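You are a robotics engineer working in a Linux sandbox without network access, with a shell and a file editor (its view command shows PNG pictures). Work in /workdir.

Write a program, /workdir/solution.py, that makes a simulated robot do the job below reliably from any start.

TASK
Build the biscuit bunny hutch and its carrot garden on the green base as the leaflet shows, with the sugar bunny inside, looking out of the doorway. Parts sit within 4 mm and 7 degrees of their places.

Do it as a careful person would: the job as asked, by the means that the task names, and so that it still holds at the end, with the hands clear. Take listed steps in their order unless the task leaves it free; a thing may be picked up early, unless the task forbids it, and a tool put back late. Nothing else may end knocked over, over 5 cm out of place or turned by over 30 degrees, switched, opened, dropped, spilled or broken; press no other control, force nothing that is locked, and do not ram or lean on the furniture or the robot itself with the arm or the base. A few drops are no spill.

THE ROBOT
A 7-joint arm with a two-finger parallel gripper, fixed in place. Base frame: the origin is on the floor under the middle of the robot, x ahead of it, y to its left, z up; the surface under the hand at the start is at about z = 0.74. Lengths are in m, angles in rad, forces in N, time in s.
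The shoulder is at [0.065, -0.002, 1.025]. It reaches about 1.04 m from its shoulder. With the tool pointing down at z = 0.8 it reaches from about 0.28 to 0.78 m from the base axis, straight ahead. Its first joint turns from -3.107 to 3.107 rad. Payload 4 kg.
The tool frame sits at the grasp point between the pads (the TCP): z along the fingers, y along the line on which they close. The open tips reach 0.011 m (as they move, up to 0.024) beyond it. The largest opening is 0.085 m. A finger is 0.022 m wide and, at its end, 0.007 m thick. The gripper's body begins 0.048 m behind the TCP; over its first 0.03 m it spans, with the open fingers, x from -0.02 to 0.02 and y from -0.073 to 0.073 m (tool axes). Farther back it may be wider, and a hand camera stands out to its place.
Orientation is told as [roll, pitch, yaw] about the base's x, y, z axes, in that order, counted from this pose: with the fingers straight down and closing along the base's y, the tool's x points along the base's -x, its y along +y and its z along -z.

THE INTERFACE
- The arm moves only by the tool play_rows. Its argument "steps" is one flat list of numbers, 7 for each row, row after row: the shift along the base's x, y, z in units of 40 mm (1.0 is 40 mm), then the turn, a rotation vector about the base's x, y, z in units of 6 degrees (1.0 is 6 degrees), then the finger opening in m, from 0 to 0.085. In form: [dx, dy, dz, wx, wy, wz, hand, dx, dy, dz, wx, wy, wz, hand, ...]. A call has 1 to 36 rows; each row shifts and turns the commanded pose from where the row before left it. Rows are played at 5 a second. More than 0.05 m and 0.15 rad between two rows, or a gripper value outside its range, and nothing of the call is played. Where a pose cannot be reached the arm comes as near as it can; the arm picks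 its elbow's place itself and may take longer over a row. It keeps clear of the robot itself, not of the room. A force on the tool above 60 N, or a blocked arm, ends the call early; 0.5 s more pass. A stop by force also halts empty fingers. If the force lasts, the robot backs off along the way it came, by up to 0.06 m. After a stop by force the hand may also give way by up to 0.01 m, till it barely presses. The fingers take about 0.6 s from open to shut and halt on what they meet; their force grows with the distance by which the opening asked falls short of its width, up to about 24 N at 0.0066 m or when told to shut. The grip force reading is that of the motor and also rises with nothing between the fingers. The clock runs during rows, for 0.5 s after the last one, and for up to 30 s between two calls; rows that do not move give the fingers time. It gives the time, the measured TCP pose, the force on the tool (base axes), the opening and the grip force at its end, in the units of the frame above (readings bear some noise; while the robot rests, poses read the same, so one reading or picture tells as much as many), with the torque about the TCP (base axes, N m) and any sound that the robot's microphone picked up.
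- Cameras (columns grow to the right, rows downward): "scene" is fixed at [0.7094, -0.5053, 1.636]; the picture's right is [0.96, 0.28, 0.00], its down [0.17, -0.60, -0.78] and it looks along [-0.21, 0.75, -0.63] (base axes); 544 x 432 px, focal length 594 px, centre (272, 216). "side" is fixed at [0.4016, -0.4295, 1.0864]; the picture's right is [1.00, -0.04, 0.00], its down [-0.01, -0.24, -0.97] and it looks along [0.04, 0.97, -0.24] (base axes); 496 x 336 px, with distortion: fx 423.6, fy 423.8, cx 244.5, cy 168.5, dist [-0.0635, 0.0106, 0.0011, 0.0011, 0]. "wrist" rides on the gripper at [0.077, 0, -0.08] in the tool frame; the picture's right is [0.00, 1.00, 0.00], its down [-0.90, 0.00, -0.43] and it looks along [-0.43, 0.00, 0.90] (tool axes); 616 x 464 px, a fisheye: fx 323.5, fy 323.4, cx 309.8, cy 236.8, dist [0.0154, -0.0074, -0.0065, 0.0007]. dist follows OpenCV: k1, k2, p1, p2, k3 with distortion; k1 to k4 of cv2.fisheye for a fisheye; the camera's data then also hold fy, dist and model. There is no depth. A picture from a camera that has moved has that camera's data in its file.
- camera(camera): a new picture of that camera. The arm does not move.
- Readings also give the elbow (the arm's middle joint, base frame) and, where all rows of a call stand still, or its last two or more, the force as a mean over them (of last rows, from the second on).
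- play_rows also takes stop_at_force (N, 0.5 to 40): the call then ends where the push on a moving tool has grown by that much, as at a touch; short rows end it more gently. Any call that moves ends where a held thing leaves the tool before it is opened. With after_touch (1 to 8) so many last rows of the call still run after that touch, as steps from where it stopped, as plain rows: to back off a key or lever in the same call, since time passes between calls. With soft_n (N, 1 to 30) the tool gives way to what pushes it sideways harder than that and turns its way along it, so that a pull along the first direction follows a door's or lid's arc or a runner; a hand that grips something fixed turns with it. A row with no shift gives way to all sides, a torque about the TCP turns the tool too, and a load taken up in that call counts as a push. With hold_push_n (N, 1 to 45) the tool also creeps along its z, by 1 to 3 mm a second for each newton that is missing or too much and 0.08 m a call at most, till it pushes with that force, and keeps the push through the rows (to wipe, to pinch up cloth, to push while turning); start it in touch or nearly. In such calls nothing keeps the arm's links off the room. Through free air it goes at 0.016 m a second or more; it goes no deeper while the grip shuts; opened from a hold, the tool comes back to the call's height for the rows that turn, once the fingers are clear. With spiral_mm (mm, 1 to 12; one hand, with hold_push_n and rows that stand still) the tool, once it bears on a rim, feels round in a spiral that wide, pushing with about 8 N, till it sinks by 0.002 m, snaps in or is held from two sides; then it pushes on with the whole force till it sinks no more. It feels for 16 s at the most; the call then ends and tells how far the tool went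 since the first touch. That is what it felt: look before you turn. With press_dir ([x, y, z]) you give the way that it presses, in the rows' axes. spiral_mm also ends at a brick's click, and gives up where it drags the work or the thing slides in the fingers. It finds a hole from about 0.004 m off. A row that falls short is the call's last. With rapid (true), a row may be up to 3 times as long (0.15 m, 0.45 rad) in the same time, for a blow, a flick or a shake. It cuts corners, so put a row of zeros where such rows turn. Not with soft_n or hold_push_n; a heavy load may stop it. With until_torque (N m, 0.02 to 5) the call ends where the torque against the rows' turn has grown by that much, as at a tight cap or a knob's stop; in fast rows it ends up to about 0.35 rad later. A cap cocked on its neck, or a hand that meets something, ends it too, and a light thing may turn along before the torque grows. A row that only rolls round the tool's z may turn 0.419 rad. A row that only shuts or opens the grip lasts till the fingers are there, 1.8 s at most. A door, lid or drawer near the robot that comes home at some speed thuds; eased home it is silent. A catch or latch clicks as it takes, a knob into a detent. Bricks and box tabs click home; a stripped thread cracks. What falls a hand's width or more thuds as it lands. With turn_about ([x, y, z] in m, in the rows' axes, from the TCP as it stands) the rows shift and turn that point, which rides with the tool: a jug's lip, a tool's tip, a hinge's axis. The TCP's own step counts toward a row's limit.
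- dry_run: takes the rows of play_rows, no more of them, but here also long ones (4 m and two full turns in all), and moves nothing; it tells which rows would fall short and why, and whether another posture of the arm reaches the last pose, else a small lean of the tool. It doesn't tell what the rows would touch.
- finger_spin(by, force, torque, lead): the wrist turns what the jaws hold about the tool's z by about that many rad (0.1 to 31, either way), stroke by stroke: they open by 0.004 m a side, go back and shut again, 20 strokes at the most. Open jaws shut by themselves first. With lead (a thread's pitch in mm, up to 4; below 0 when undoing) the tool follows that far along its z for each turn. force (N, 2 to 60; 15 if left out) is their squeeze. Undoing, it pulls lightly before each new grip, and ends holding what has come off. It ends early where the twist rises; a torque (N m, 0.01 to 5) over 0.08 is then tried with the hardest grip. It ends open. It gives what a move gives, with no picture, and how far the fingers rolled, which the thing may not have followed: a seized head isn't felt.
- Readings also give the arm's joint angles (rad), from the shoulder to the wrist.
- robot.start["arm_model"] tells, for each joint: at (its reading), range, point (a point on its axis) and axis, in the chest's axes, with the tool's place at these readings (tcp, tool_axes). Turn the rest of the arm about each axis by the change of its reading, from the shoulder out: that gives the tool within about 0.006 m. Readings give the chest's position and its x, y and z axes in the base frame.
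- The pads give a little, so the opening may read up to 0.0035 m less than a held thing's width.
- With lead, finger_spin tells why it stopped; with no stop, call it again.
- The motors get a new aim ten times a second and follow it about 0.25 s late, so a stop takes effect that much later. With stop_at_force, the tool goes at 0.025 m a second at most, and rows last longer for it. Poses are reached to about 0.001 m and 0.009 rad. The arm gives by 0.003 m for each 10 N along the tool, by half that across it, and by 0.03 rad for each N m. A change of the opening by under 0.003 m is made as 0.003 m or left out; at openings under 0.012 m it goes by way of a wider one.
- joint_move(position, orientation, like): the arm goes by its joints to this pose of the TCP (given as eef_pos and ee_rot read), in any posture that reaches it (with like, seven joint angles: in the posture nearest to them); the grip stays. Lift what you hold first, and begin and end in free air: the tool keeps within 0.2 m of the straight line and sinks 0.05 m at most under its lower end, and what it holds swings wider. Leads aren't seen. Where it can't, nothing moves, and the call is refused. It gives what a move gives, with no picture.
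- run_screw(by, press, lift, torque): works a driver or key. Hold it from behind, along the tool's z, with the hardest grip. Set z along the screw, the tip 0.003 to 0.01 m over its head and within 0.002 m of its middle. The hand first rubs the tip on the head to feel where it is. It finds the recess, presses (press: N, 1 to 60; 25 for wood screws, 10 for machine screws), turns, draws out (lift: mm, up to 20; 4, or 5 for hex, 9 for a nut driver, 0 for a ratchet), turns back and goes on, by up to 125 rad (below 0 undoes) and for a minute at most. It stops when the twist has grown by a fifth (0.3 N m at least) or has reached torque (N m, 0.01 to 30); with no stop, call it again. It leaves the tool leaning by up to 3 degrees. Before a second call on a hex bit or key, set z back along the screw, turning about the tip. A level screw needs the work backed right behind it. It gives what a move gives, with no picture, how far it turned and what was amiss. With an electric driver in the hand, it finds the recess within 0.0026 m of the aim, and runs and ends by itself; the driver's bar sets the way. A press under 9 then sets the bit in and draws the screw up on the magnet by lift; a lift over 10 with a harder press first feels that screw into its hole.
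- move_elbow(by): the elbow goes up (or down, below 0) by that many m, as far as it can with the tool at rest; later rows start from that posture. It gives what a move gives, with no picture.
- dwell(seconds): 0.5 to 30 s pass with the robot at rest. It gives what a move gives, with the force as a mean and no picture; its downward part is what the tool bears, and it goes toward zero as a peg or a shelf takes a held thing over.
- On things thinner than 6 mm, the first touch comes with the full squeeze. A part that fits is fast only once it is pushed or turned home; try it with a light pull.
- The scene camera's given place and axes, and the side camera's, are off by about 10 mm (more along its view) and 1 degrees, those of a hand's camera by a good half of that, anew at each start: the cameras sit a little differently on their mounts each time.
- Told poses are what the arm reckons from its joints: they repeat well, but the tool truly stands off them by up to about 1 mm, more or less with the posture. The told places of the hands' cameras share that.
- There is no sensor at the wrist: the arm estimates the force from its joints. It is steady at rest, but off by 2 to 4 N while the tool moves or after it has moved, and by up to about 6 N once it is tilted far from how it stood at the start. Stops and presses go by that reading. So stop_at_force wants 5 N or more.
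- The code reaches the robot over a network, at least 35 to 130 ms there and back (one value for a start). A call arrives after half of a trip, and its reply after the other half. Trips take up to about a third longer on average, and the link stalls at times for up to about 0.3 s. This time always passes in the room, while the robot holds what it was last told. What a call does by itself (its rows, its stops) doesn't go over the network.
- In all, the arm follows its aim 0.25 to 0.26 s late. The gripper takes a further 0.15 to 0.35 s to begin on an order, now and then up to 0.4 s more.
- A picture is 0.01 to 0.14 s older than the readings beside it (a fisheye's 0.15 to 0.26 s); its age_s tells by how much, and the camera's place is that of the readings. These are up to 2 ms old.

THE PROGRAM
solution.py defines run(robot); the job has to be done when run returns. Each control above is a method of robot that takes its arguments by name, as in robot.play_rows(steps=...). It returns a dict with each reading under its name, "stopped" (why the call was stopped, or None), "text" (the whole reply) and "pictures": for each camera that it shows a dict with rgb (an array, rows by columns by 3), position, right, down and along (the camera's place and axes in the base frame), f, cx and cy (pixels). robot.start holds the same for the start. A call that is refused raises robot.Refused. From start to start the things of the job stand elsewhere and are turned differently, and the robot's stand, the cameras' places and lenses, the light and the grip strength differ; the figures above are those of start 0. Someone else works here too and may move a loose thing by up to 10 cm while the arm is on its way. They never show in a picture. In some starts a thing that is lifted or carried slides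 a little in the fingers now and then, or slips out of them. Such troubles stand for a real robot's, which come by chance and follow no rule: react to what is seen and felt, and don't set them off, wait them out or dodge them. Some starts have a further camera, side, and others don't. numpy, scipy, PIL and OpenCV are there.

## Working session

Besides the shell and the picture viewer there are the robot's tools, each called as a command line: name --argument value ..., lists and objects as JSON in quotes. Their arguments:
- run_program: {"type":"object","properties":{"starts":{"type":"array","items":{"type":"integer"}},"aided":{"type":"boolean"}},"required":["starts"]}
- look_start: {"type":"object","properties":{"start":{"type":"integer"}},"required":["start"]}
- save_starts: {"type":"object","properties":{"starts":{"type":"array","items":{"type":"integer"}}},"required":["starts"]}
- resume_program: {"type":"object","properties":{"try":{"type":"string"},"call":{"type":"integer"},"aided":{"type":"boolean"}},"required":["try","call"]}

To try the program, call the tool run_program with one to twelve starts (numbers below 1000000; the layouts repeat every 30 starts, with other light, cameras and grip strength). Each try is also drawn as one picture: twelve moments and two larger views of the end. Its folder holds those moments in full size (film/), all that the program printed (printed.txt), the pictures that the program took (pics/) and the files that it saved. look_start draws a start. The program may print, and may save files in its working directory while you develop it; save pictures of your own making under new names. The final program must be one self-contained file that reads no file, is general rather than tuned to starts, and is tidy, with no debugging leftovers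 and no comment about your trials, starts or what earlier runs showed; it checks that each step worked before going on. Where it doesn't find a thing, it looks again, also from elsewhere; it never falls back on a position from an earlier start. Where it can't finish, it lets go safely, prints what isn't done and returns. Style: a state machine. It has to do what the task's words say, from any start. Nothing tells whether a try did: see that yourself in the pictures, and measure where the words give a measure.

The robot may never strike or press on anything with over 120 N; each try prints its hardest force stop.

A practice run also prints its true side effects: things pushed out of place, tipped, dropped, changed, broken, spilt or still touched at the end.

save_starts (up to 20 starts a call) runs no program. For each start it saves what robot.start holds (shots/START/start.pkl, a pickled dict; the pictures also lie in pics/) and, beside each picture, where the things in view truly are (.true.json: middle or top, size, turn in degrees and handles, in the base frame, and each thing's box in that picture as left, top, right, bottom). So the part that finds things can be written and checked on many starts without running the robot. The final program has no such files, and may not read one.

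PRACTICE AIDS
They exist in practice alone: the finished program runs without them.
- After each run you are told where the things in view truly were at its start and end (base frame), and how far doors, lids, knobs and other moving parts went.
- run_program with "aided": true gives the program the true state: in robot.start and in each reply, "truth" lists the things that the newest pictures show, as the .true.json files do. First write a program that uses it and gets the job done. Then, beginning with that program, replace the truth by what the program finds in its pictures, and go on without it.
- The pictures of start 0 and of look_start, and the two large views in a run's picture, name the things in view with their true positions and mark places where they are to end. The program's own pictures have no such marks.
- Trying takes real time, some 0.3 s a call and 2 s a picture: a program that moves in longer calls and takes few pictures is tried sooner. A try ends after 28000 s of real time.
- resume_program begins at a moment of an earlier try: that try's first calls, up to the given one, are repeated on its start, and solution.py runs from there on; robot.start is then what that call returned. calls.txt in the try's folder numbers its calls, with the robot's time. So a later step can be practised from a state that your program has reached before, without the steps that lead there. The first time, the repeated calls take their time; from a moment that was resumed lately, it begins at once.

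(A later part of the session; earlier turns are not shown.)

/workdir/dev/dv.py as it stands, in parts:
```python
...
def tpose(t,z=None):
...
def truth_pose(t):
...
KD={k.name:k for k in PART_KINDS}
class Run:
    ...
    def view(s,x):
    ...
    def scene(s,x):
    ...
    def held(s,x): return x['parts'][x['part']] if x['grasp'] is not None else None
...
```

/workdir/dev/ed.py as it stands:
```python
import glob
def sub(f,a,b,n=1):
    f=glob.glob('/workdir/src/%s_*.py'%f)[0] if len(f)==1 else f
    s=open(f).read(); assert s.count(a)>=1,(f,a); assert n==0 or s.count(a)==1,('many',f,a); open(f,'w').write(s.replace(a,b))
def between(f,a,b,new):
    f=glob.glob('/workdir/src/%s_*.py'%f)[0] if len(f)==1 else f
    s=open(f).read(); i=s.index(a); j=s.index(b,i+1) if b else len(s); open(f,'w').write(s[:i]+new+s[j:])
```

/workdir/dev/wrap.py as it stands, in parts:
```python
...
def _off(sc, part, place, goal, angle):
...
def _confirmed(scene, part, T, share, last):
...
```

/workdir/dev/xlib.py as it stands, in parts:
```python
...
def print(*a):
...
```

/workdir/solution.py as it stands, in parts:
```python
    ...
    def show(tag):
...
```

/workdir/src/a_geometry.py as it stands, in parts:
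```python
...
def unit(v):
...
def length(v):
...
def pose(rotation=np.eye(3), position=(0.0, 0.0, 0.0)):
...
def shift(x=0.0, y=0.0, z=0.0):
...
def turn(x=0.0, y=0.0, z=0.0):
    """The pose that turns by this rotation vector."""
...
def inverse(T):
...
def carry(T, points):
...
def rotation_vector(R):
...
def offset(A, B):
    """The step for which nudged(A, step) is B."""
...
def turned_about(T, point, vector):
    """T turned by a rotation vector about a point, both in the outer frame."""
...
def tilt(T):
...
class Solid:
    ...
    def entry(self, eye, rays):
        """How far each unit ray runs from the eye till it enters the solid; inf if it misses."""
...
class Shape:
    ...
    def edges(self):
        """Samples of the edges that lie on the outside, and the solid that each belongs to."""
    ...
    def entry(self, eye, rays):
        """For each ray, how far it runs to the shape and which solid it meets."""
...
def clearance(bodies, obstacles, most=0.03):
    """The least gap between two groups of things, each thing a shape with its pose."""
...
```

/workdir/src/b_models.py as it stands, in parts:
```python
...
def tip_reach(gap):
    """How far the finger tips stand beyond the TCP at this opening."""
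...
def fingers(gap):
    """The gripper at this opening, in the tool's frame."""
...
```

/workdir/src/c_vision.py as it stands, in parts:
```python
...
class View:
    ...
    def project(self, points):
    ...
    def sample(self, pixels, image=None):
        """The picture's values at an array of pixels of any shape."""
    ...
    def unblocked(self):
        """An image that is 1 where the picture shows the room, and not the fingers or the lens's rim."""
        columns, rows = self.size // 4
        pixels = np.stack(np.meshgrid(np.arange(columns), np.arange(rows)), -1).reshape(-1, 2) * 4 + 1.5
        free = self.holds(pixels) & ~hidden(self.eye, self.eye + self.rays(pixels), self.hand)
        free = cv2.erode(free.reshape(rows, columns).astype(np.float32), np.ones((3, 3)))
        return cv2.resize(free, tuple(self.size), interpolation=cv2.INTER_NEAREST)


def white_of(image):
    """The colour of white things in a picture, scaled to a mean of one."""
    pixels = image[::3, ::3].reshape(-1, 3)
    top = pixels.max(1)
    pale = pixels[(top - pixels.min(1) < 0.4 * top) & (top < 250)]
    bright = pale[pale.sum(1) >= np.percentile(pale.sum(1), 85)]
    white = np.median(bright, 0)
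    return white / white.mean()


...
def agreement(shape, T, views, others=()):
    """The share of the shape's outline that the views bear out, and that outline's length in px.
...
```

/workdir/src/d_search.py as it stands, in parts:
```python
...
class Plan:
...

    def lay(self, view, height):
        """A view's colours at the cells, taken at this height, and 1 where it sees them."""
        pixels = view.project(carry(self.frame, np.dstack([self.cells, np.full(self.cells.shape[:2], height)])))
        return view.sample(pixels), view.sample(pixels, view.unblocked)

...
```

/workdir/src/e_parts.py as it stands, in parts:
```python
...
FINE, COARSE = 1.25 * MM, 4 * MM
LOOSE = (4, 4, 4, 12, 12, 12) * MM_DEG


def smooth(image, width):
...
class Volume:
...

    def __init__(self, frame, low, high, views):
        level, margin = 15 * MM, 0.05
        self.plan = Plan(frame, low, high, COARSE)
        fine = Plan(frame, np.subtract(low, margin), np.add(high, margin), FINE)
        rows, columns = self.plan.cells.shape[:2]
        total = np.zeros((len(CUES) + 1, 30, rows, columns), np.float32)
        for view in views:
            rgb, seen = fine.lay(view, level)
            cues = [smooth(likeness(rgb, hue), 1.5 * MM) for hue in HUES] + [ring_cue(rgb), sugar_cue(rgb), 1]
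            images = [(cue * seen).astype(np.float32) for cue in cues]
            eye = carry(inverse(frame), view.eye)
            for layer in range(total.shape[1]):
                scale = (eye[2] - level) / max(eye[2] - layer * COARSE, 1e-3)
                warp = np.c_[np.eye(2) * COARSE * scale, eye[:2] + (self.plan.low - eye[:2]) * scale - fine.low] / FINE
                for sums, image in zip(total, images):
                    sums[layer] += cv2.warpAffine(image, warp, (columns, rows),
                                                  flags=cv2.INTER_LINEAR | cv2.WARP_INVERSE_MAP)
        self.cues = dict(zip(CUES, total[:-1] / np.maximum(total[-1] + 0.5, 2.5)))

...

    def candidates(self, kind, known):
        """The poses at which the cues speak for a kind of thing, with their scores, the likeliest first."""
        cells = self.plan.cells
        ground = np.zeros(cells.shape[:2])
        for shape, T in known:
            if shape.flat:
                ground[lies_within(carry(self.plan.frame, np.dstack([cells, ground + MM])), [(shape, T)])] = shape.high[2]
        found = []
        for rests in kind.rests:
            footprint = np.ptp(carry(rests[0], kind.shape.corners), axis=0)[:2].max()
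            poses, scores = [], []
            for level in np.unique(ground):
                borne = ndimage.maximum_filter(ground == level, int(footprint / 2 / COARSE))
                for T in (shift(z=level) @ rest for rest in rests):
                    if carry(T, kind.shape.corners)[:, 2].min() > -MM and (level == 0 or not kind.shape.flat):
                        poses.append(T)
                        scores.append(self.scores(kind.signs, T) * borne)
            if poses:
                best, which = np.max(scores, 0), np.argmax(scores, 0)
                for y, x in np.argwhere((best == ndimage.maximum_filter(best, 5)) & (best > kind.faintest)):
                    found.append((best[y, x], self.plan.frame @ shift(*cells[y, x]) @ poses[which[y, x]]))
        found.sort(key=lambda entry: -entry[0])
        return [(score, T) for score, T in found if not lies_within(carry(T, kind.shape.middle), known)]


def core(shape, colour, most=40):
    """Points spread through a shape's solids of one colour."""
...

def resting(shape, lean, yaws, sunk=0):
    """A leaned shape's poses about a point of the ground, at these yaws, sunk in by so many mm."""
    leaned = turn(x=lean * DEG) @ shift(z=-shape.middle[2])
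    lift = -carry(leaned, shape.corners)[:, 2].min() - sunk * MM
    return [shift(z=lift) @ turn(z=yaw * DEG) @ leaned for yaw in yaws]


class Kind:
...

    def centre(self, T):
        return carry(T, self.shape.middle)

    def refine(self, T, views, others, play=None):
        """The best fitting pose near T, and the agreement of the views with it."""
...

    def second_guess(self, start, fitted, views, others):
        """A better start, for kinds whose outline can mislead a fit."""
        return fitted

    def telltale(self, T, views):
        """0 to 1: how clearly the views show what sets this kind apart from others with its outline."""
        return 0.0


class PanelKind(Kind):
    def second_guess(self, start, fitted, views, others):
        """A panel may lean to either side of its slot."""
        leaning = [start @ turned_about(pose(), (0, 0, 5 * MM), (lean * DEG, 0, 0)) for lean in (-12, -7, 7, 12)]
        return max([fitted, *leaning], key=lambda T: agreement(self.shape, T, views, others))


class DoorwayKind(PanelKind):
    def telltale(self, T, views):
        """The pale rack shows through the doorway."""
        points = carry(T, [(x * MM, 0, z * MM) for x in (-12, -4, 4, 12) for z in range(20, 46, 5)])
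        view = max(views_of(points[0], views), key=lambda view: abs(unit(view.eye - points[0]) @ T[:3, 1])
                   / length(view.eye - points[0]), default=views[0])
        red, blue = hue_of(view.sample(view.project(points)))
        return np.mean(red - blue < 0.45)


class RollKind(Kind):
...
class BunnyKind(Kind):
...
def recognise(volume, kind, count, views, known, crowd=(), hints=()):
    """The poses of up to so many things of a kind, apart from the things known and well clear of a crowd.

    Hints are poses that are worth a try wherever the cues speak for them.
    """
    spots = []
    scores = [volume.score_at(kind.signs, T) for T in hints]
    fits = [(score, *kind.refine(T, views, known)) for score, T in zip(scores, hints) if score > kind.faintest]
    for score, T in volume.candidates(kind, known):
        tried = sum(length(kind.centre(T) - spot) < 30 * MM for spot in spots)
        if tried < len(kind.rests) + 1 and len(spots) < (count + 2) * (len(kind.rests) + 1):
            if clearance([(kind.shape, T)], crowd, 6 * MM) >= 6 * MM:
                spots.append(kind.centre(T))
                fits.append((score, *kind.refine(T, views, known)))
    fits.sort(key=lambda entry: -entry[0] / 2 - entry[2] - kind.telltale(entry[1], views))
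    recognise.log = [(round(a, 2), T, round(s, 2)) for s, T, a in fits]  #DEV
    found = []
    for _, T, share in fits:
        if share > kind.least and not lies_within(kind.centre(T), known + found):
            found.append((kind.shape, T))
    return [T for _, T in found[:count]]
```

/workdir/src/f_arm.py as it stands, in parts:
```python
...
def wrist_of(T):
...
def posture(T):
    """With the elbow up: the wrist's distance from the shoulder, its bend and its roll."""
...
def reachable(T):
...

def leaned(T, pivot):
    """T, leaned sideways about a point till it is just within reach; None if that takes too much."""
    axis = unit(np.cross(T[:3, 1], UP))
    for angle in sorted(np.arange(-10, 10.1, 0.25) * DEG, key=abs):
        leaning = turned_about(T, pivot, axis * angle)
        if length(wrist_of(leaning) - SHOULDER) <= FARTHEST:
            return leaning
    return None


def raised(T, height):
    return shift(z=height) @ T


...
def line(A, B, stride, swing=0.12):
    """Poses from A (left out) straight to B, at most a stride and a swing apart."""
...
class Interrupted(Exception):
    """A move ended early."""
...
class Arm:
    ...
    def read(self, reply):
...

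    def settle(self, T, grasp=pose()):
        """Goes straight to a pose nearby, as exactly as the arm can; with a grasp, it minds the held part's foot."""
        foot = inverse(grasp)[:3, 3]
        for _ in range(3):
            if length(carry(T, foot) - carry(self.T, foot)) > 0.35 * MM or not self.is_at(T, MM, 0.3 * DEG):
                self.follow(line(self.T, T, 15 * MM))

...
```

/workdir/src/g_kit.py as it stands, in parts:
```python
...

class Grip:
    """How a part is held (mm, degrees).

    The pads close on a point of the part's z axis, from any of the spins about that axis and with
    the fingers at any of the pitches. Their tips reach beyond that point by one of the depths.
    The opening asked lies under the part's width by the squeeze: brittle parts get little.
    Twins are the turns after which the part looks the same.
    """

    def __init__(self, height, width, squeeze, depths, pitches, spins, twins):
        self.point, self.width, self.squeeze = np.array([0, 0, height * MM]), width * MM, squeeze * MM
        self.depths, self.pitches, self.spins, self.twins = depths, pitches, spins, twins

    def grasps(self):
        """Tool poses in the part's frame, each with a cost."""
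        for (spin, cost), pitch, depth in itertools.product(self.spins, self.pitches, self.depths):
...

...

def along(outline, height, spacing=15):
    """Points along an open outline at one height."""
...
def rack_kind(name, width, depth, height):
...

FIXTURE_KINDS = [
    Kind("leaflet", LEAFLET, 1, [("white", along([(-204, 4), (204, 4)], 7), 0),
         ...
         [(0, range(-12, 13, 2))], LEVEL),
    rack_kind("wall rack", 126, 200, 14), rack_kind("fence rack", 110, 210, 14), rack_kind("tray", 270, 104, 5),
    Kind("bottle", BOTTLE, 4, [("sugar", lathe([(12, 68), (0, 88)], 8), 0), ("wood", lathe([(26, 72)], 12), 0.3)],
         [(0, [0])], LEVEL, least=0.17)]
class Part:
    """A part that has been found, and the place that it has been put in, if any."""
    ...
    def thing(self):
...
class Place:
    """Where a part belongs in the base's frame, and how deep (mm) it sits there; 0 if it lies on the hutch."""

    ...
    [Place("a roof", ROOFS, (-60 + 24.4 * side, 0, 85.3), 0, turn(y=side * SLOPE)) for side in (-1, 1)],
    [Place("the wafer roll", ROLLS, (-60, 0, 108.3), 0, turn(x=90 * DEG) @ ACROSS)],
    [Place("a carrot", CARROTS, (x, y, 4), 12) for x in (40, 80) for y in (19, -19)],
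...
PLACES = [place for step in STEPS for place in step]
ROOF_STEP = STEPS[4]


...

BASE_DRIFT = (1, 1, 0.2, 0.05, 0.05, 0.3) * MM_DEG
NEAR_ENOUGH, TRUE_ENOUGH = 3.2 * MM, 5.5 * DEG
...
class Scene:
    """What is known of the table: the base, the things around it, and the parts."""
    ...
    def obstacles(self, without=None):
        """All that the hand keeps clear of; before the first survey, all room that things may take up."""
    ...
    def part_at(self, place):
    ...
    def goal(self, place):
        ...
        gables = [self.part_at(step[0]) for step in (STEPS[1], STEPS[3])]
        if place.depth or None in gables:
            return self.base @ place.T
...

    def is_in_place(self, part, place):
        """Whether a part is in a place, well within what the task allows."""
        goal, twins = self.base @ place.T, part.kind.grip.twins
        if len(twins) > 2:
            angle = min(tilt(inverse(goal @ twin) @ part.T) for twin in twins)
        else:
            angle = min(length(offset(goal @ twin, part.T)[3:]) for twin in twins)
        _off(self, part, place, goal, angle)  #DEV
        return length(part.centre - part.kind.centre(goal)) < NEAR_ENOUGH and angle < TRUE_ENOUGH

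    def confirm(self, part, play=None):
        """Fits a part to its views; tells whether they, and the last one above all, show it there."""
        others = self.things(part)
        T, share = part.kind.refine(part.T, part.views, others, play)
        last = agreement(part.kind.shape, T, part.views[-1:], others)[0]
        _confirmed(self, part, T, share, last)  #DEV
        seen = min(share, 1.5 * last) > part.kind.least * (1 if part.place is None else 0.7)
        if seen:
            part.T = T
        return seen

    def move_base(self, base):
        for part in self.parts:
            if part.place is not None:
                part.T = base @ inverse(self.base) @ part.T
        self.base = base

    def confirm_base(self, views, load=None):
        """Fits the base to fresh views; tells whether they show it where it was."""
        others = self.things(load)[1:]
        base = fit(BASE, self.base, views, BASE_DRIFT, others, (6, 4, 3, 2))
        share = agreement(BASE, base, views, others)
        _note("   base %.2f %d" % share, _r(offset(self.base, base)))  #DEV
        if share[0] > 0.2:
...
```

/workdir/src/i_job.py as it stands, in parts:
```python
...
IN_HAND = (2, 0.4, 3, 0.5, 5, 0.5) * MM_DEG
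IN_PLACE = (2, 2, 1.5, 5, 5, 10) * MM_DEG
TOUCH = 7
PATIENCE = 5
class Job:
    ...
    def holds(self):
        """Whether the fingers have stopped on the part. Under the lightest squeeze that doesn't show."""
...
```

```bash
cd /workdir && cp -r src /tmp/src_before_graph && cat > /tmp/p2.py <<'E'
exec(open('/workdir/dev/ed.py').read())
# ---- vision helpers
sub('c','''        return cv2.resize(free, tuple(self.size), interpolation=cv2.INTER_NEAREST)
''','''        return cv2.resize(free, tuple(self.size), interpolation=cv2.INTER_NEAREST)

    def apart_from(self, things):
        """The same, with 0 also where these things show."""
        free = self.unblocked.copy()
        for shape, T in things:
            for solid in shape.solids:
                pixels = self.project(carry(T, solid.points))
                if self.holds(pixels).any():
                    cv2.fillConvexPoly(free, cv2.convexHull(pixels.round().astype(np.int32)), 0)
        return cv2.erode(free, np.ones((3, 3))) if things else free
''')
sub('d','''    def lay(self, view, height):
        """A view's colours at the cells, taken at this height, and 1 where it sees them."""''','''    def lay(self, view, height, ignored=()):
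        """A view's colours at the cells, taken at this height, and 1 where it sees them past the things ignored."""''')
sub('d','view.sample(pixels, view.unblocked)','view.sample(pixels, view.apart_from(ignored))')
sub('e','def __init__(self, frame, low, high, views):','def __init__(self, frame, low, high, views, ignored=()):')
sub('e','fine.lay(view, level)','fine.lay(view, level, ignored)')
sub('e','''    def candidates(self, kind, known):
        """The poses at which the cues speak for a kind of thing, with their scores, the likeliest first."""''','''    def candidates(self, kind, ways, known):
        """The poses, for each way to rest, at which the cues speak for a kind of thing; scored, the likeliest first."""''')
sub('e','        for rests in kind.rests:\n','        for rests in ways:\n')
between('e','def resting(','    def centre(self, T):','''def resting(shape, lean, yaws, sunk=0, spin=0):
    """A shape's poses about a point of the ground: spun on its face, leaned, at these yaws, sunk by so many mm."""
    leaned = turn(x=lean * DEG) @ turn(y=spin * DEG) @ shift(z=-shape.middle[2])
    lift = -carry(leaned, shape.corners)[:, 2].min() - sunk * MM
    return [shift(z=lift) @ turn(z=yaw * DEG) @ leaned for yaw in yaws]


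class Kind:
    """A kind of thing, how it is recognised and, if it is a part, how it is held.

    signs: cues, each with the points (mm) that should show it and how far it may be missing
    rests: the ways in which it usually rests, as resting() takes them; falls: those after a fall
    play: how far (mm, degrees) the thing may be off such a rest, along and about its own axes
    faintest, least: the lowest score of its signs, and the lowest agreement of its outline
    twins: the turns after which it looks the same
    """

    def __init__(self, name, shape, count, signs, rests, play, faintest=0.2, least=0.2, falls=(), twins=(), grasps=()):
        self.name, self.shape, self.count, self.faintest, self.least = name, shape, count, faintest, least
        self.signs = [(cue, core(shape, cue) if points is None else np.multiply(points, MM), allowance)
                      for cue, points, allowance in signs]
        self.rests, self.falls = ([resting(shape, *way) for way in ways] for ways in (rests, falls))
        self.play = np.multiply(play, MM_DEG)
        self.twins, self.is_round = twins, len(twins) > 2
        self.grasps = sorted(grasps, key=lambda grasp: grasp.cost)

''')
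between('e','    def second_guess(self, start, fitted, views, others):\n        """A better start','class DoorwayKind','''    def second_guess(self, start, fitted, views, others):
        """A better start, for kinds whose outline can mislead a fit."""
        return fitted

    def variants(self, T):
        """The poses that a thing last known at T may well have taken by itself."""
        return [T]

    def telltale(self, T, views):
        """0 to 1: how clearly the views show what the outline alone doesn't tell."""
        return 0.0


class PanelKind(Kind):
    def variants(self, T):
        """A panel may lean to either side of its slot."""
        if tilt(T) > SLOT_LEAN:
            return [T]
        return [T] + [leaned_in_slot(T, lean * DEG) for lean in (0, -4, 4, -8, 8, -12, 12, -17, 17, -22, 22)]


''')
sub('e','''def resting(shape''','''def lean_of(T):
    """How far a panel leans about its bottom edge."""
    return float(np.arctan2(T[2, 1], T[2, 2]))


def leaned_in_slot(T, lean):
    """A panel's pose once it has rocked to this lean."""
    return T @ turned_about(pose(), (0, 0, 6 * MM), (lean - lean_of(T), 0, 0))


def resting(shape''')
sub('e','LOOSE = (4, 4, 4, 12, 12, 12) * MM_DEG\n','LOOSE = (4, 4, 4, 12, 12, 12) * MM_DEG\nSLOT_LEAN = 25 * DEG\n')
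sub('e','volume.candidates(kind, known)','volume.candidates(kind, kind.rests, known)')

# ---- kit
between('g','class Grip:','def along(','''class Grasp:
    """A way to hold a part: the tool's pose in the part's frame, the width that the pads meet, and the squeeze."""

    def __init__(self, T, width, squeeze, cost):
        self.T, self.width, self.squeeze, self.cost = T, width, squeeze, cost


def grasps(point, width, squeeze, bites, pitches, spins=((0, 0),), lying=False):
    """Ways to hold a part (mm, degrees).

    The pads close on a point, from any of the spins about the part's z (each with a cost) and with
    the fingers at any of the pitches. They reach beyond that point by one of the bites: with their
    tips or, on a part that lies, with their lowest corners.
    The opening asked lies under the part's width by the squeeze: brittle parts get little.
    """
    found = []
    for (spin, cost), pitch, bite in itertools.product(spins, pitches, bites):
        cost += abs(abs(pitch) - pitches[0]) / 120 + (bites[0] - bite) / 15 + lying
        aside, angle = 0.0, pitch * DEG
        if lying and pitch % 90:
            bite /= abs(np.sin(angle)) + abs(np.cos(angle))
            aside = (bite - 11) * np.sign(np.sin(2 * angle))
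        T = (shift(*np.multiply(point, MM)) @ turn(z=spin * DEG) @ turn(y=angle) @ DOWN
             @ shift(aside * MM, 0, bite * MM - tip_reach(width * MM)))
        found.append(Grasp(T, width * MM, squeeze * MM, cost))
    return found


HALF, ROUND = range(0, 180, 10), range(0, 360, 15)
LEVEL, SLOTTED = (8, 8, 0.5, 0.2, 0.2, 3), (6, 6, 1, 8, 1, 8)
PITCHES = (0, -10, 10, -20, 20, -30, 30, -40, 40, -50, 50)
LYING_PITCHES = [side * pitch for pitch in (50, 40, 60, 70, 90, 110, 130) for side in (1, -1)]
HALF_TURNS = [pose(), turn(z=np.pi)]
ALL_TURNS = [turn(z=spin * DEG) for spin in ROUND]
PANEL_FALLS = [(90, ROUND)] + [(lean, ROUND, 0, spin) for lean in (75, 55, 35, 10) for spin in (0, 90, 180, 270)]


def panel_kind(name, shape, count, ways, sort=PanelKind):
    return sort(name, shape, count, [(shape.colours[0], None, 0)], [(0, HALF, 10)], SLOTTED, 0.3, 0.28,
                PANEL_FALLS, HALF_TURNS, ways)


def edge_grasps(x, heights, width):
    """Ways to take a panel that lies flat by two edges."""
    return [grasp for z in heights for grasp in grasps((x, 0, z), width, 3, (1.9,), LYING_PITCHES, [(90, 0)], True)]


GABLE_GRASPS = grasps((0, 0, 80), 6.5, 4, (10, 7), PITCHES)
DOORWAY_GABLES = panel_kind("doorway gable", DOORWAY_GABLE, 1,
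                            GABLE_GRASPS + edge_grasps(31.25, (32,), 25.5) + edge_grasps(-31.25, (32,), 25.5), DoorwayKind)
WINDOW_GABLES = panel_kind("window gable", WINDOW_GABLE, 1, GABLE_GRASPS)
WALLS = panel_kind("biscuit wall", WALL, 2, grasps((0, 0, 50), 6.8, 4, (10, 7, 4), PITCHES) + edge_grasps(0, (32, 44), 57.5))
FENCES = panel_kind("sugar fence", FENCE, 3, grasps((0, 0, 27), 7, 4, (7, 4), PITCHES) + edge_grasps(0, (21,), 71.4))
ROOFS = Kind("biscuit roof", ROOF, 2, [("pink", None, 0), ("leaf", [(0, 0, 15)], 0.5)], [(0, HALF)],
             (6, 6, 5, 8, 8, 8), 0.3, 0.13, [(18, ROUND), (0, ROUND, 0, 18), (0, ROUND, 0, 36), (36, ROUND)], HALF_TURNS,
             grasps((0, 0, 15), 14.7, 2.4, (6, 4, 2), PITCHES[:5], [(spin, (spin % 90 > 0) / 5) for spin in ROUND[:12]]))
ROLLS = RollKind("wafer roll", ROLL, 1, [("rings", [(0, 0, z) for z in range(-40, 41, 5)], 0)],
                 [(90, range(0, 180, 6))], (6, 6, 6, 8, 8, 1), 0.15, 0.25, [(78, ROUND), (60, ROUND), (40, ROUND)],
                 [spin @ flip for spin in ALL_TURNS for flip in (pose(), turn(x=np.pi))],
                 grasps((0, 0, 0), 12.4, 0.8, (3, 2), (90, 80, 100, 70, 110)))
CARROTS = Kind("marzipan carrot", CARROT, 4, [("orange", None, 0), ("leaf", [(0, 0, 42)], 0.5)],
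               [(0, [0]), (88, ROUND), (60, ROUND)], (5, 5, 3, 1, 1, 0.1), 0.1, 0.25, [(30, ROUND), (115, ROUND)], ALL_TURNS,
               grasps((0, 0, 28), 14.8, 3, (6, 3, 0), PITCHES) + grasps((0, 0, 27), 14.8, 3, (5.5, 4), LYING_PITCHES, lying=True))
BUNNY_SPINS = [(spin, np.cos(spin * DEG) ** 4 + (spin > 180) / 4) for spin in ROUND]
BUNNIES = BunnyKind("sugar bunny", BUNNY, 1, [("sugar", core(BUNNY, "white") / MM, 0)],
                    [(0, [0]), (90, ROUND), (65, ROUND)], (6, 6, 2, 1, 1, 15), 0.3, 0.13, [(35, ROUND), (110, ROUND)], [pose()],
                    grasps((0, 0, 11), 26.3, 3, (3.5, 2), PITCHES, BUNNY_SPINS)
                    + grasps((0, 0, 12), 26.3, 3, (7,), LYING_PITCHES, BUNNY_SPINS, True))
PANEL_KINDS = [DOORWAY_GABLES, WINDOW_GABLES, WALLS, FENCES]
PART_KINDS = [*PANEL_KINDS, ROOFS, ROLLS, CARROTS, BUNNIES]


''')
sub('g','''    """Where a part belongs in the base's frame, and how deep (mm) it sits there; 0 if it lies on the hutch."""''','''    """Where a part goes in the base's frame, and how deep (mm) it sits there in a slot or a hole."""''')
sub('g','ROOF_STEP = STEPS[4]\n','ROOF_STEP, FENCE_STEP = STEPS[4], STEPS[7]\nON_HUTCH = STEPS[4] + STEPS[5]\n')
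sub('g','if place.depth or None in gables:','if place not in ON_HUTCH or None in gables:')
sub('g','(-60, 0, 108.3)','(-60, 0, 108.8)')
between('g','    def is_in_place(self, part, place):','    def move_base','''    def is_in_place(self, part, place):
        """Whether a part is in a place, well within what the task allows."""
        goal, kind = self.base @ place.T, part.kind
        misses = [inverse(goal @ twin) @ part.T for twin in kind.twins]
        angle = min(tilt(miss) if kind.is_round else length(rotation_vector(miss)) for miss in misses)
        _off(self, part, place, goal, angle)  #DEV
        return length(part.centre - kind.centre(goal)) < NEAR_ENOUGH and angle < TRUE_ENOUGH

    def confirm(self, part, play=None):
        """Fits a part to its views; tells whether they, and the last one above all, show it there."""
        kind, others = part.kind, self.things(part)
        T, share = part.T, 0.0
        for start in kind.variants(part.T):
            if share < CLEARLY * kind.least:
                T, share = max((T, share), kind.refine(start, part.views, others, play), key=lambda found: found[1])
        last = agreement(kind.shape, T, part.views[-1:], others)[0]
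        _confirmed(self, part, T, share, last)  #DEV
        seen = min(share, 1.5 * last) > kind.least * (1 if part.place is None else 0.7)
        if seen:
            part.T = T
        return seen

    def doubtful(self, views):
        """The parts that these views should show in their places, and don't."""
        doubts = []
        for part in self.parts:
            if part.place is not None and agreement(*part.thing, views, self.things(part))[1] > 200:
                part.views = sorted(views, key=lambda view: agreement(*part.thing, [view], self.things(part))[1])[-4:]
                if not (self.confirm(part, IN_PLACE) and self.is_in_place(part, part.place)):
                    doubts.append(part)
        return doubts

''')
sub('g','BASE_DRIFT = ','IN_PLACE = (2, 2, 1.5, 5, 5, 10) * MM_DEG\nBASE_DRIFT = ')
sub('e','SLOT_LEAN = 25 * DEG\n','SLOT_LEAN = 25 * DEG\nCLEARLY = 1.4\n')
sub('f','''    def settle(self, T, grasp=pose()):''','''    def settle(self, T, grasp=pose()):''')
E
python /tmp/p2.py && cat > src/h_planner.py <<'E'


# ---------------------------------------------------------------------------------------------
# Planning: grasps, ways and points of view
# ---------------------------------------------------------------------------------------------

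APPROACH_ROOM, RELEASE_ROOM, SLACK = 14 * MM, 8 * MM, 5.5 * MM


def strain(T):
    """A cost for how awkwardly the arm holds a pose."""
    span, bend, roll = posture(T)
    slant = np.pi - tilt(T)
    return (slant / 2 + slant ** 2 + 2 * max(0, abs(roll) - 2.4) + 4 * max(0, 0.25 - abs(bend))
            + 15 * max(0, span - 0.715, 0.35 - span))


class Stance:
    """How the hand stands at a part that has pose T; its cost is inf if it can't.

    held: the tool while it holds the part. At the end of the arm's reach it leans about the part's foot.
    loose: the tool with the part free between the fingers; it leans about the finger tips instead.
    clear: the tool drawn back till the tips are past the part.
    """

    def __init__(self, kind, T, grasp, room, cost=0.0):
        self.kind, self.T, self.grasp, self.opening, self.cost = kind, T, grasp, grasp.width + room, np.inf
        self.held = self.loose = ideal = T @ grasp.T
        if ideal[2, 2] > -0.45 or self.opening > WIDE_OPEN:
            return
        tips = carry(ideal, (0, 0, tip_reach(grasp.width)))
        if not reachable(ideal):
            self.held, self.loose = leaned(ideal, T[:3, 3], 10 * DEG), leaned(ideal, tips, 13 * DEG)
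            if self.held is None or self.loose is None or not reachable(self.held):
                return
        back = ((tips - carry(T, kind.shape.corners)) @ ideal[:3, 2]).max() + 15 * MM
        self.clear = within_reach(self.loose @ shift(z=-np.clip(back, 45 * MM, 65 * MM)))
        self.lean = 0.0 if self.held is ideal else length(offset(ideal, self.held)[3:])
        if reachable(self.clear):
            self.cost = cost + strain(self.held) + 9 * self.lean

    def moved(self, move):
        """The same stance after a small move of the part."""
        stance = Stance(self.kind, move @ self.T, self.grasp, self.opening - self.grasp.width)
        if stance.cost == np.inf:
            raise Interrupted("the part is out of reach")
        return stance

    def lifted(self, height):
        """The tool with the part raised straight up."""
        return within_reach(raised(self.held, height), self.T[:3, 3] + height * UP)

    def crowding(self, obstacles):
        """A cost for how near the hand comes to other things; inf if it would touch one."""
        poses = [self.loose, *line(self.loose, self.clear, 25 * MM), self.lifted(20 * MM)]
        ground, others = ([thing for thing in obstacles if thing[0].flat == flat] for flat in (True, False))
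        jaws = [(fingers(self.grasp.width), self.held)] + [(fingers(self.opening), T) for T in poses]
        cost = 0.0
        for bodies, things, least, ample in (
                (jaws, ground, 0.4 * MM, 3 * MM), (jaws, others, 0.7 * MM, 8 * MM),
                ([(WRIST, T) for T in poses], obstacles + [(self.kind.shape, self.T)], 6 * MM, 20 * MM)):
            gap = clearance(bodies, things, ample)
            if gap < least:
                return np.inf
            cost += (ample / gap - 1) / 3
        return cost


@lru_cache(maxsize=None)
def fits_around(kind, grasp, room):
    """Whether the hand, opened by so much more than a grasp takes, keeps clear of the part itself."""
    return clearance([(fingers(grasp.width + room), grasp.T)], [(kind.shape, pose())], 2 * MM) > 1.2 * MM


class Stop:
    """Where a part rests, now or in a place that it may go to, and the stances that the hand can take there."""

    def __init__(self, scene, part, place=None):
        self.kind, self.place, self.obstacles = part.kind, place, scene.obstacles(part)
        self.options, self.best = {}, {}
        T = part.T if place is None else scene.goal(place)
        if self.kind.is_round and tilt(T) > 10 * DEG:
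            T = T @ turn(z=np.arctan2(T[2, 1], T[2, 0]))
        # Where the fingers need the room, a small part is let go a little high.
        drops = (0, 2, 4) if place in PLACES and self.kind in (BUNNIES, CARROTS) else (0,)
        self.poses = [(drop / 5, raised(T, drop * MM) @ twin) for drop in drops for twin in self.kind.twins]
        self.rooms = [(0, APPROACH_ROOM - MM), (1 / 3, RELEASE_ROOM)] if place is None else [(0, RELEASE_ROOM)]

    def within_reach(self, grasp):
        """The stances with a grasp that the arm can reach, the cheapest first."""
        if grasp not in self.options:
            stances = [Stance(self.kind, T, grasp, room, cost + more) for cost, T in self.poses
                       if T[2, :3] @ grasp.T[:3, 2] < -0.45 for more, room in self.rooms]
            self.options[grasp] = sorted((s for s in stances if s.cost < np.inf), key=lambda stance: stance.cost)
        return self.options[grasp]

    def stance(self, grasp):
        """The best of them that keeps clear of everything, and its cost."""
        if grasp not in self.best:
            best = None, np.inf
            for stance in self.within_reach(grasp):
                if stance.cost < best[1] and fits_around(self.kind, grasp, stance.opening - grasp.width):
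                    best = min(best, (stance, stance.cost + stance.crowding(self.obstacles)), key=lambda entry: entry[1])
            self.best[grasp] = best
        return self.best[grasp]


def link(start, end, limit=np.inf):
    """The best stance for taking a part from one stop to another, and the whole cost; None if none is under the limit."""
    best = None
    for grasp in start.kind.grasps:
        if grasp.cost < limit and start.within_reach(grasp) and end.within_reach(grasp):
            if grasp.cost + start.within_reach(grasp)[0].cost + end.within_reach(grasp)[0].cost < limit:
                stance, cost = start.stance(grasp)
                if grasp.cost + cost < limit and grasp.cost + cost + end.stance(grasp)[1] < limit:
                    best, limit = stance, grasp.cost + cost + end.stance(grasp)[1]
    return best, limit


def free_spots(scene, part, count=3):
    """Points on the table or the tray, in the base's frame, that have the most room around them."""
    things = [(shape, inverse(scene.base) @ T) for shape, T in scene.things(part)]
    points = np.array([(u, v, 0) for u in np.arange(-0.33, 0.43, 0.015) for v in np.arange(-0.2, 0.06, 0.015)])
    room = np.full(len(points), 0.1)
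    for shape, T in things:
        if shape is TRAY.shape:
            beyond = (np.abs(carry(inverse(T), points)) - shape.high)[:, :2].max(1)
            points[beyond < 0, 2] = shape.high[2]
            room = np.minimum(room, 3 * (np.abs(beyond) - part.kind.shape.radius) + 0.04)
        else:
            corners = carry(T, shape.corners)[:, :2]
            sides = ConvexHull(corners).equations
            room = np.minimum(room, (points[:, :2] @ sides[:, :2].T + sides[:, 2]).max(1))
    merit = room - np.abs(np.linalg.norm(carry(scene.base, points)[:, :2], axis=1) - 0.55) / 4
    spots = []
    for i in np.argsort(-merit):
        if len(spots) < count and room[i] > part.kind.shape.radius + 6 * MM:
            if all(length(points[i] - spot) > 0.08 for spot in spots):
                spots.append(points[i])
    return spots


def stages(scene, part):
    """Stops at which a part may be set down on its way, to be taken up with another grasp."""
    kind = part.kind
    places = [Place("a slot", kind, slot.T[:3, 3] / MM, 12, pose(slot.T[:3, :3]))
              for slot in FENCE_STEP if kind in (WALLS, FENCES) and not scene.part_at(slot)]
    upper_side = 90 * DEG if kind in PANEL_KINDS else np.arctan2(part.T[2, 1], part.T[2, 0])
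    lying = turn(y=-90 * DEG) @ turn(z=-upper_side)
    for spot in free_spots(scene, part):
        for rest in {ROOFS: [pose()], BUNNIES: [pose(), lying]}.get(kind, [lying]):
            rest = shift(*-carry(rest, kind.shape.middle)[:2], -carry(rest, kind.shape.corners)[:, 2].min()) @ rest
            places += [Place("a free spot", kind, spot / MM, 0, turn(z=yaw * DEG) @ rest) for yaw in range(0, 360, 45)]
    return [Stop(scene, part, place) for place in places]


def plan_route(scene, part, place):
    """The stance for taking up a part and where to put it: in its place, or else at a stage on the way there.

    With no place given any stage will do. Both are None if there is no route.
    """
    start = Stop(scene, part)
    goal = place and Stop(scene, part, place)
    stance, cost = link(start, goal) if goal else (None, np.inf)
    best = (stance, place) if stance else (None, None)
    if cost < FAIR_COST:
        return best
    others = stages(scene, part)
    rest = {stop: STAGE_COST + (link(stop, goal, cost - STAGE_COST)[1] if goal else 0) for stop in others}
    for _ in range(2):
        for stop in sorted(others, key=rest.get):
            if rest[stop] < cost:
                stance, first = link(start, stop, cost - rest[stop])
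                if stance:
                    best, cost = (stance, stop.place), first + rest[stop]
        if cost < np.inf:
            break
        onward = sorted((stop for stop in others if rest[stop] < np.inf), key=rest.get)[:4]
        rest = {stop: min((STAGE_COST + link(stop, then)[1] + rest[then] for then in onward), default=np.inf)
                for stop in others}
    return best


E
sed -n '/^def plan_way/,$p' /tmp/src_before_graph/h_planner.py >> src/h_planner.py
cat > /tmp/p3.py <<'E'
exec(open('/workdir/dev/ed.py').read())
sub('h','SLACK = 14 * MM, 8 * MM, 5.5 * MM\n','SLACK = 13 * MM, 8 * MM, 5.5 * MM\nFAIR_COST, STAGE_COST = 6.0, 4.0\n')
sub('h','APPROACH_ROOM - MM','APPROACH_ROOM')
between('f','def leaned(T, pivot):','def raised','''def leaned(T, pivot, most):
    """T, leaned sideways about a point till it is just within reach; None if that takes too much."""
    angles = np.linspace(-most, most, 81)
    angles = angles[np.argsort(np.abs(angles))]
    turns = angles[:, None] * unit(np.cross(T[:3, 1], UP))
    wrists = pivot + Rotation.from_rotvec(turns).apply(wrist_of(T) - pivot)
    near = np.flatnonzero(np.linalg.norm(wrists - SHOULDER, axis=1) <= FARTHEST)
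    return turned_about(T, pivot, turns[near[0]]) if len(near) else None


''')
sub('g','''FIXTURE_KINDS = [''','''TRAY = rack_kind("tray", 270, 104, 5)
FIXTURE_KINDS = [''')
sub('g',''', rack_kind("tray", 270, 104, 5),
''',''', TRAY,
''')
E
python /tmp/p3.py; cat > dev/t30.py <<'E'
exec(open('/workdir/dev/dv.py').read())
sys.path.insert(0,'/workdir'); from tools_truth import truth as TR
def truth_scene(i):
    tr=TR(i); B=tpose([t for t in tr if t['name']=='garden base'][0]); sc=Scene(B)
    for t in tr:
        if t['name'] in KD:
            T=truth_pose(t); k=KD[t['name']]
            if t['tilt']>20:
                T=shift(*t['centre'])@turn(z=(t['yaw'])*DEG)@turn(x=t['tilt']*DEG)@shift(*-k.shape.middle)
            sc.parts.append(Part(k,T))
    g=[p for p in sc.parts if p.kind is WINDOW_GABLES][0].T; f=[p for p in sc.parts if p.kind is FENCES][0].T
    sc.fixtures=[(LEAFLET,B@shift(.01,.09)),(FIXTURE_KINDS[1].shape,g@shift(0,-.075,-.004)),(FIXTURE_KINDS[2].shape,f@shift(0,-.083,-.004)),(FIXTURE_KINDS[3].shape,B@shift(0,-.148,0))]+[(BOTTLE,B@shift(u,v)) for u,v in((.443,.026),(.443,-.093))]
    return sc
def route(sc,p,pl):
    s=''
    for hop in range(4):
        a,to=plan_route(sc,p,pl)
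        if a is None: return s+'NONE'
        b,c=Stop(sc,p,to).stance(a.grasp)
        if to is not pl or a.cost+c>2 or hop: s+='>%s%d/%d'%('' if to is pl else to.name[-2:],180-tilt(a.held)/DEG+.5,180-tilt(b.held)/DEG+.5)+('l%d'%(max(a.lean,b.lean)/DEG+.5) if a.lean or b.lean else '')
        p.T=sc.goal(to)
        if to is pl: return s
    return s+'LOOP'
if __name__=='__main__':
  for i in map(int,sys.argv[1:]) if sys.argv[1:] else range(30):
    sc=truth_scene(i); s='%2d '%i; t0=time.time()
    for pl in PLACES:
        p=[p for p in sc.parts if p.kind is pl.kind and not p.place][0]; r=route(sc,p,pl)
        if r: s+='%s%s '%(pl.kind.name[-4:],r)
        p.T=sc.goal(pl); p.place=pl
    print(s,'%.0fs'%(time.time()-t0),flush=True)
E
cp src/i_job.py /tmp/i_job_old.py; timeout 560 python dev/t30.py 0 1 2 7 9 16 20 21 22 24
```

```text
 0 unny>ot33/30>0/0  6s
 1  2s
 2 rrot>ot8/0l8>50/40  7s
 7 unnyNONE  6s
 9 rrot>40/40l2  4s
16 ence>5/5l5  3s
20  2s
21  4s
22  3s
24  3s
```

```bash
cd /workdir && ls -la . src dev && wc -l src/* && cat build.sh
```

```text
.:
total 52
drwxr-xr-x 10 agent agent 4096 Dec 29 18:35 .
drwxr-xr-x 22 root  root  4096 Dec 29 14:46 ..
drwxr-xr-x  2 agent agent 4096 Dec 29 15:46 __pycache__
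-rwxr-xr-x  1 agent agent  287 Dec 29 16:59 build.sh
drwxr-xr-x  2 agent agent 4096 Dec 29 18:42 dev
drwxr-xr-x  2 agent agent 4096 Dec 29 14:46 pics
drwxr-xr-x 49 agent agent 4096 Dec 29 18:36 runs
drwxr-xr-x 40 agent agent 4096 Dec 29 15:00 shots
-rw-r--r--  1 agent agent  918 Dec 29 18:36 solution.py
drwxr-xr-x  2 agent agent 4096 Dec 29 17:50 src
drwxr-xr-x  3 agent agent 4096 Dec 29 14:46 start0
-rw-r--r--  1 agent agent  272 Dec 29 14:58 tools_truth.py
drwxr-xr-x  2 agent agent 4096 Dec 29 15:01 view

dev:
total 27472
drwxr-xr-x  2 agent agent     4096 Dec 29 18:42 .
drwxr-xr-x 10 agent agent     4096 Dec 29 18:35 ..
-rw-r--r--  1 agent agent     2524 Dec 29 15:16 cal007.pkl
-rw-r--r--  1 agent agent      636 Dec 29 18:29 calls.py
-rw-r--r--  1 agent agent     1778 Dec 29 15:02 camlib.py
-rw-r--r--  1 agent agent 27882038 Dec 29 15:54 col.pkl
-rw-r--r--  1 agent agent     6448 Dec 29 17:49 dv.py
-rw-r--r--  1 agent agent      419 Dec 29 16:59 ed.py
-rw-r--r--  1 agent agent     1119 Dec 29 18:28 hand.py
-rw-r--r--  1 agent agent      772 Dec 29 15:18 lay.py
-rw-r--r--  1 agent agent     3661 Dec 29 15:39 models.py
-rw-r--r--  1 agent agent     1171 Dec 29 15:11 rect.py
-rw-r--r--  1 agent agent      551 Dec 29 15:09 sheet.py
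-rwxr-xr-x  1 agent agent      305 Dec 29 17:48 show.sh
-rw-r--r--  1 agent agent      538 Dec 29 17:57 slides.py
-rw-r--r--  1 agent agent     1081 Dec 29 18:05 slip.py
-rw-r--r--  1 agent agent      977 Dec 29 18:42 stats.py
-rw-r--r--  1 agent agent      598 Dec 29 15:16 t1.py
-rw-r--r--  1 agent agent     1040 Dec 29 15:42 t10.py
-rw-r--r--  1 agent agent     1558 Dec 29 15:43 t11.py
-rw-r--r--  1 agent agent      801 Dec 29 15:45 t12.py
-rw-r--r--  1 agent agent      235 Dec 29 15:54 t13.py
-rw-r--r--  1 agent agent     1899 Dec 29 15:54 t14.py
-rw-r--r--  1 agent agent      718 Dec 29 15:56 t15.py
-rw-r--r--  1 agent agent      606 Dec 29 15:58 t16.py
-rw-r--r--  1 agent agent      813 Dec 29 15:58 t17.py
-rw-r--r--  1 agent agent      650 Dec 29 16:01 t18.py
-rw-r--r--  1 agent agent      773 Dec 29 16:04 t19.py
-rw-r--r--  1 agent agent     1459 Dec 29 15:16 t2.py
-rw-r--r--  1 agent agent     1506 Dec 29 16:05 t20.py
-rw-r--r--  1 agent agent      639 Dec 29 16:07 t21.py
-rw-r--r--  1 agent agent      700 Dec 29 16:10 t22.py
-rw-r--r--  1 agent agent      548 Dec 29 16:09 t23.py
-rw-r--r--  1 agent agent     1101 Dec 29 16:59 t24.py
-rw-r--r--  1 agent agent      594 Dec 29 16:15 t25.py
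-rw-r--r--  1 agent agent      663 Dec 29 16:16 t26.py
-rw-r--r--  1 agent agent      496 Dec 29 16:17 t27.py
-rw-r--r--  1 agent agent     2043 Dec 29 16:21 t28.py
-rw-r--r--  1 agent agent      784 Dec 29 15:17 t3.py
-rw-r--r--  1 agent agent     1677 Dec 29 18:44 t30.py
-rw-r--r--  1 agent agent     1388 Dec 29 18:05 t31.py
-rw-r--r--  1 agent agent      873 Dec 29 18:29 t32.py
-rw-r--r--  1 agent agent     2785 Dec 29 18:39 t33.py
-rw-r--r--  1 agent agent      122 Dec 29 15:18 t4.py
-rw-r--r--  1 agent agent      604 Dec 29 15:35 t5.py
-rw-r--r--  1 agent agent      488 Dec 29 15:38 t6.py
-rw-r--r--  1 agent agent      924 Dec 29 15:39 t7.py
-rw-r--r--  1 agent agent     2051 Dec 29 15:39 t8.py
-rw-r--r--  1 agent agent     1380 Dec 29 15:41 t9.py
-rw-r--r--  1 agent agent     4846 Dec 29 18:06 wrap.py
-rw-r--r--  1 agent agent      668 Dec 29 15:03 x1.py
-rw-r--r--  1 agent agent     2077 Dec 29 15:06 x2.py
-rw-r--r--  1 agent agent     1698 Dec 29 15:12 x3.py
-rw-r--r--  1 agent agent     4658 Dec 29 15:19 x4.py
-rw-r--r--  1 agent agent     1941 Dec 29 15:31 x5.py
-rw-r--r--  1 agent agent      973 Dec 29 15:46 x6.py
-rw-r--r--  1 agent agent     1073 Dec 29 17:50 x7.py
-rw-r--r--  1 agent agent     3864 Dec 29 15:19 xlib.py

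src:
total 116
drwxr-xr-x  2 agent agent  4096 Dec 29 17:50 .
drwxr-xr-x 10 agent agent  4096 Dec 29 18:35 ..
-rw-r--r--  1 agent agent  9787 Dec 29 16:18 a_geometry.py
-rw-r--r--  1 agent agent  5658 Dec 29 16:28 b_models.py
-rw-r--r--  1 agent agent 15157 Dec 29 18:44 c_vision.py
-rw-r--r--  1 agent agent  2823 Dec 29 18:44 d_search.py
-rw-r--r--  1 agent agent 13578 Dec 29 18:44 e_parts.py
-rw-r--r--  1 agent agent  6896 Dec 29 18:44 f_arm.py
-rw-r--r--  1 agent agent 13688 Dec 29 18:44 g_kit.py
-rw-r--r--  1 agent agent 12013 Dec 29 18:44 h_planner.py
-rw-r--r--  1 agent agent 16051 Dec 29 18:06 i_job.py
  256 src/a_geometry.py
  113 src/b_models.py
  303 src/c_vision.py
   51 src/d_search.py
  270 src/e_parts.py
  164 src/f_arm.py
  260 src/g_kit.py
  228 src/h_planner.py
  346 src/i_job.py
 1991 total
#!/bin/sh
cd /workdir
if [ "$1" = final ]; then cat src/[a-y]_*.py | grep -v '#DEV$' > solution.py; else cat src/[a-y]_*.py dev/wrap.py | sed "s/^_LIMIT = 99/_LIMIT = ${1:-99}/" > solution.py; fi
python -c "import ast;ast.parse(open('/workdir/solution.py').read())" && wc -l solution.py
```

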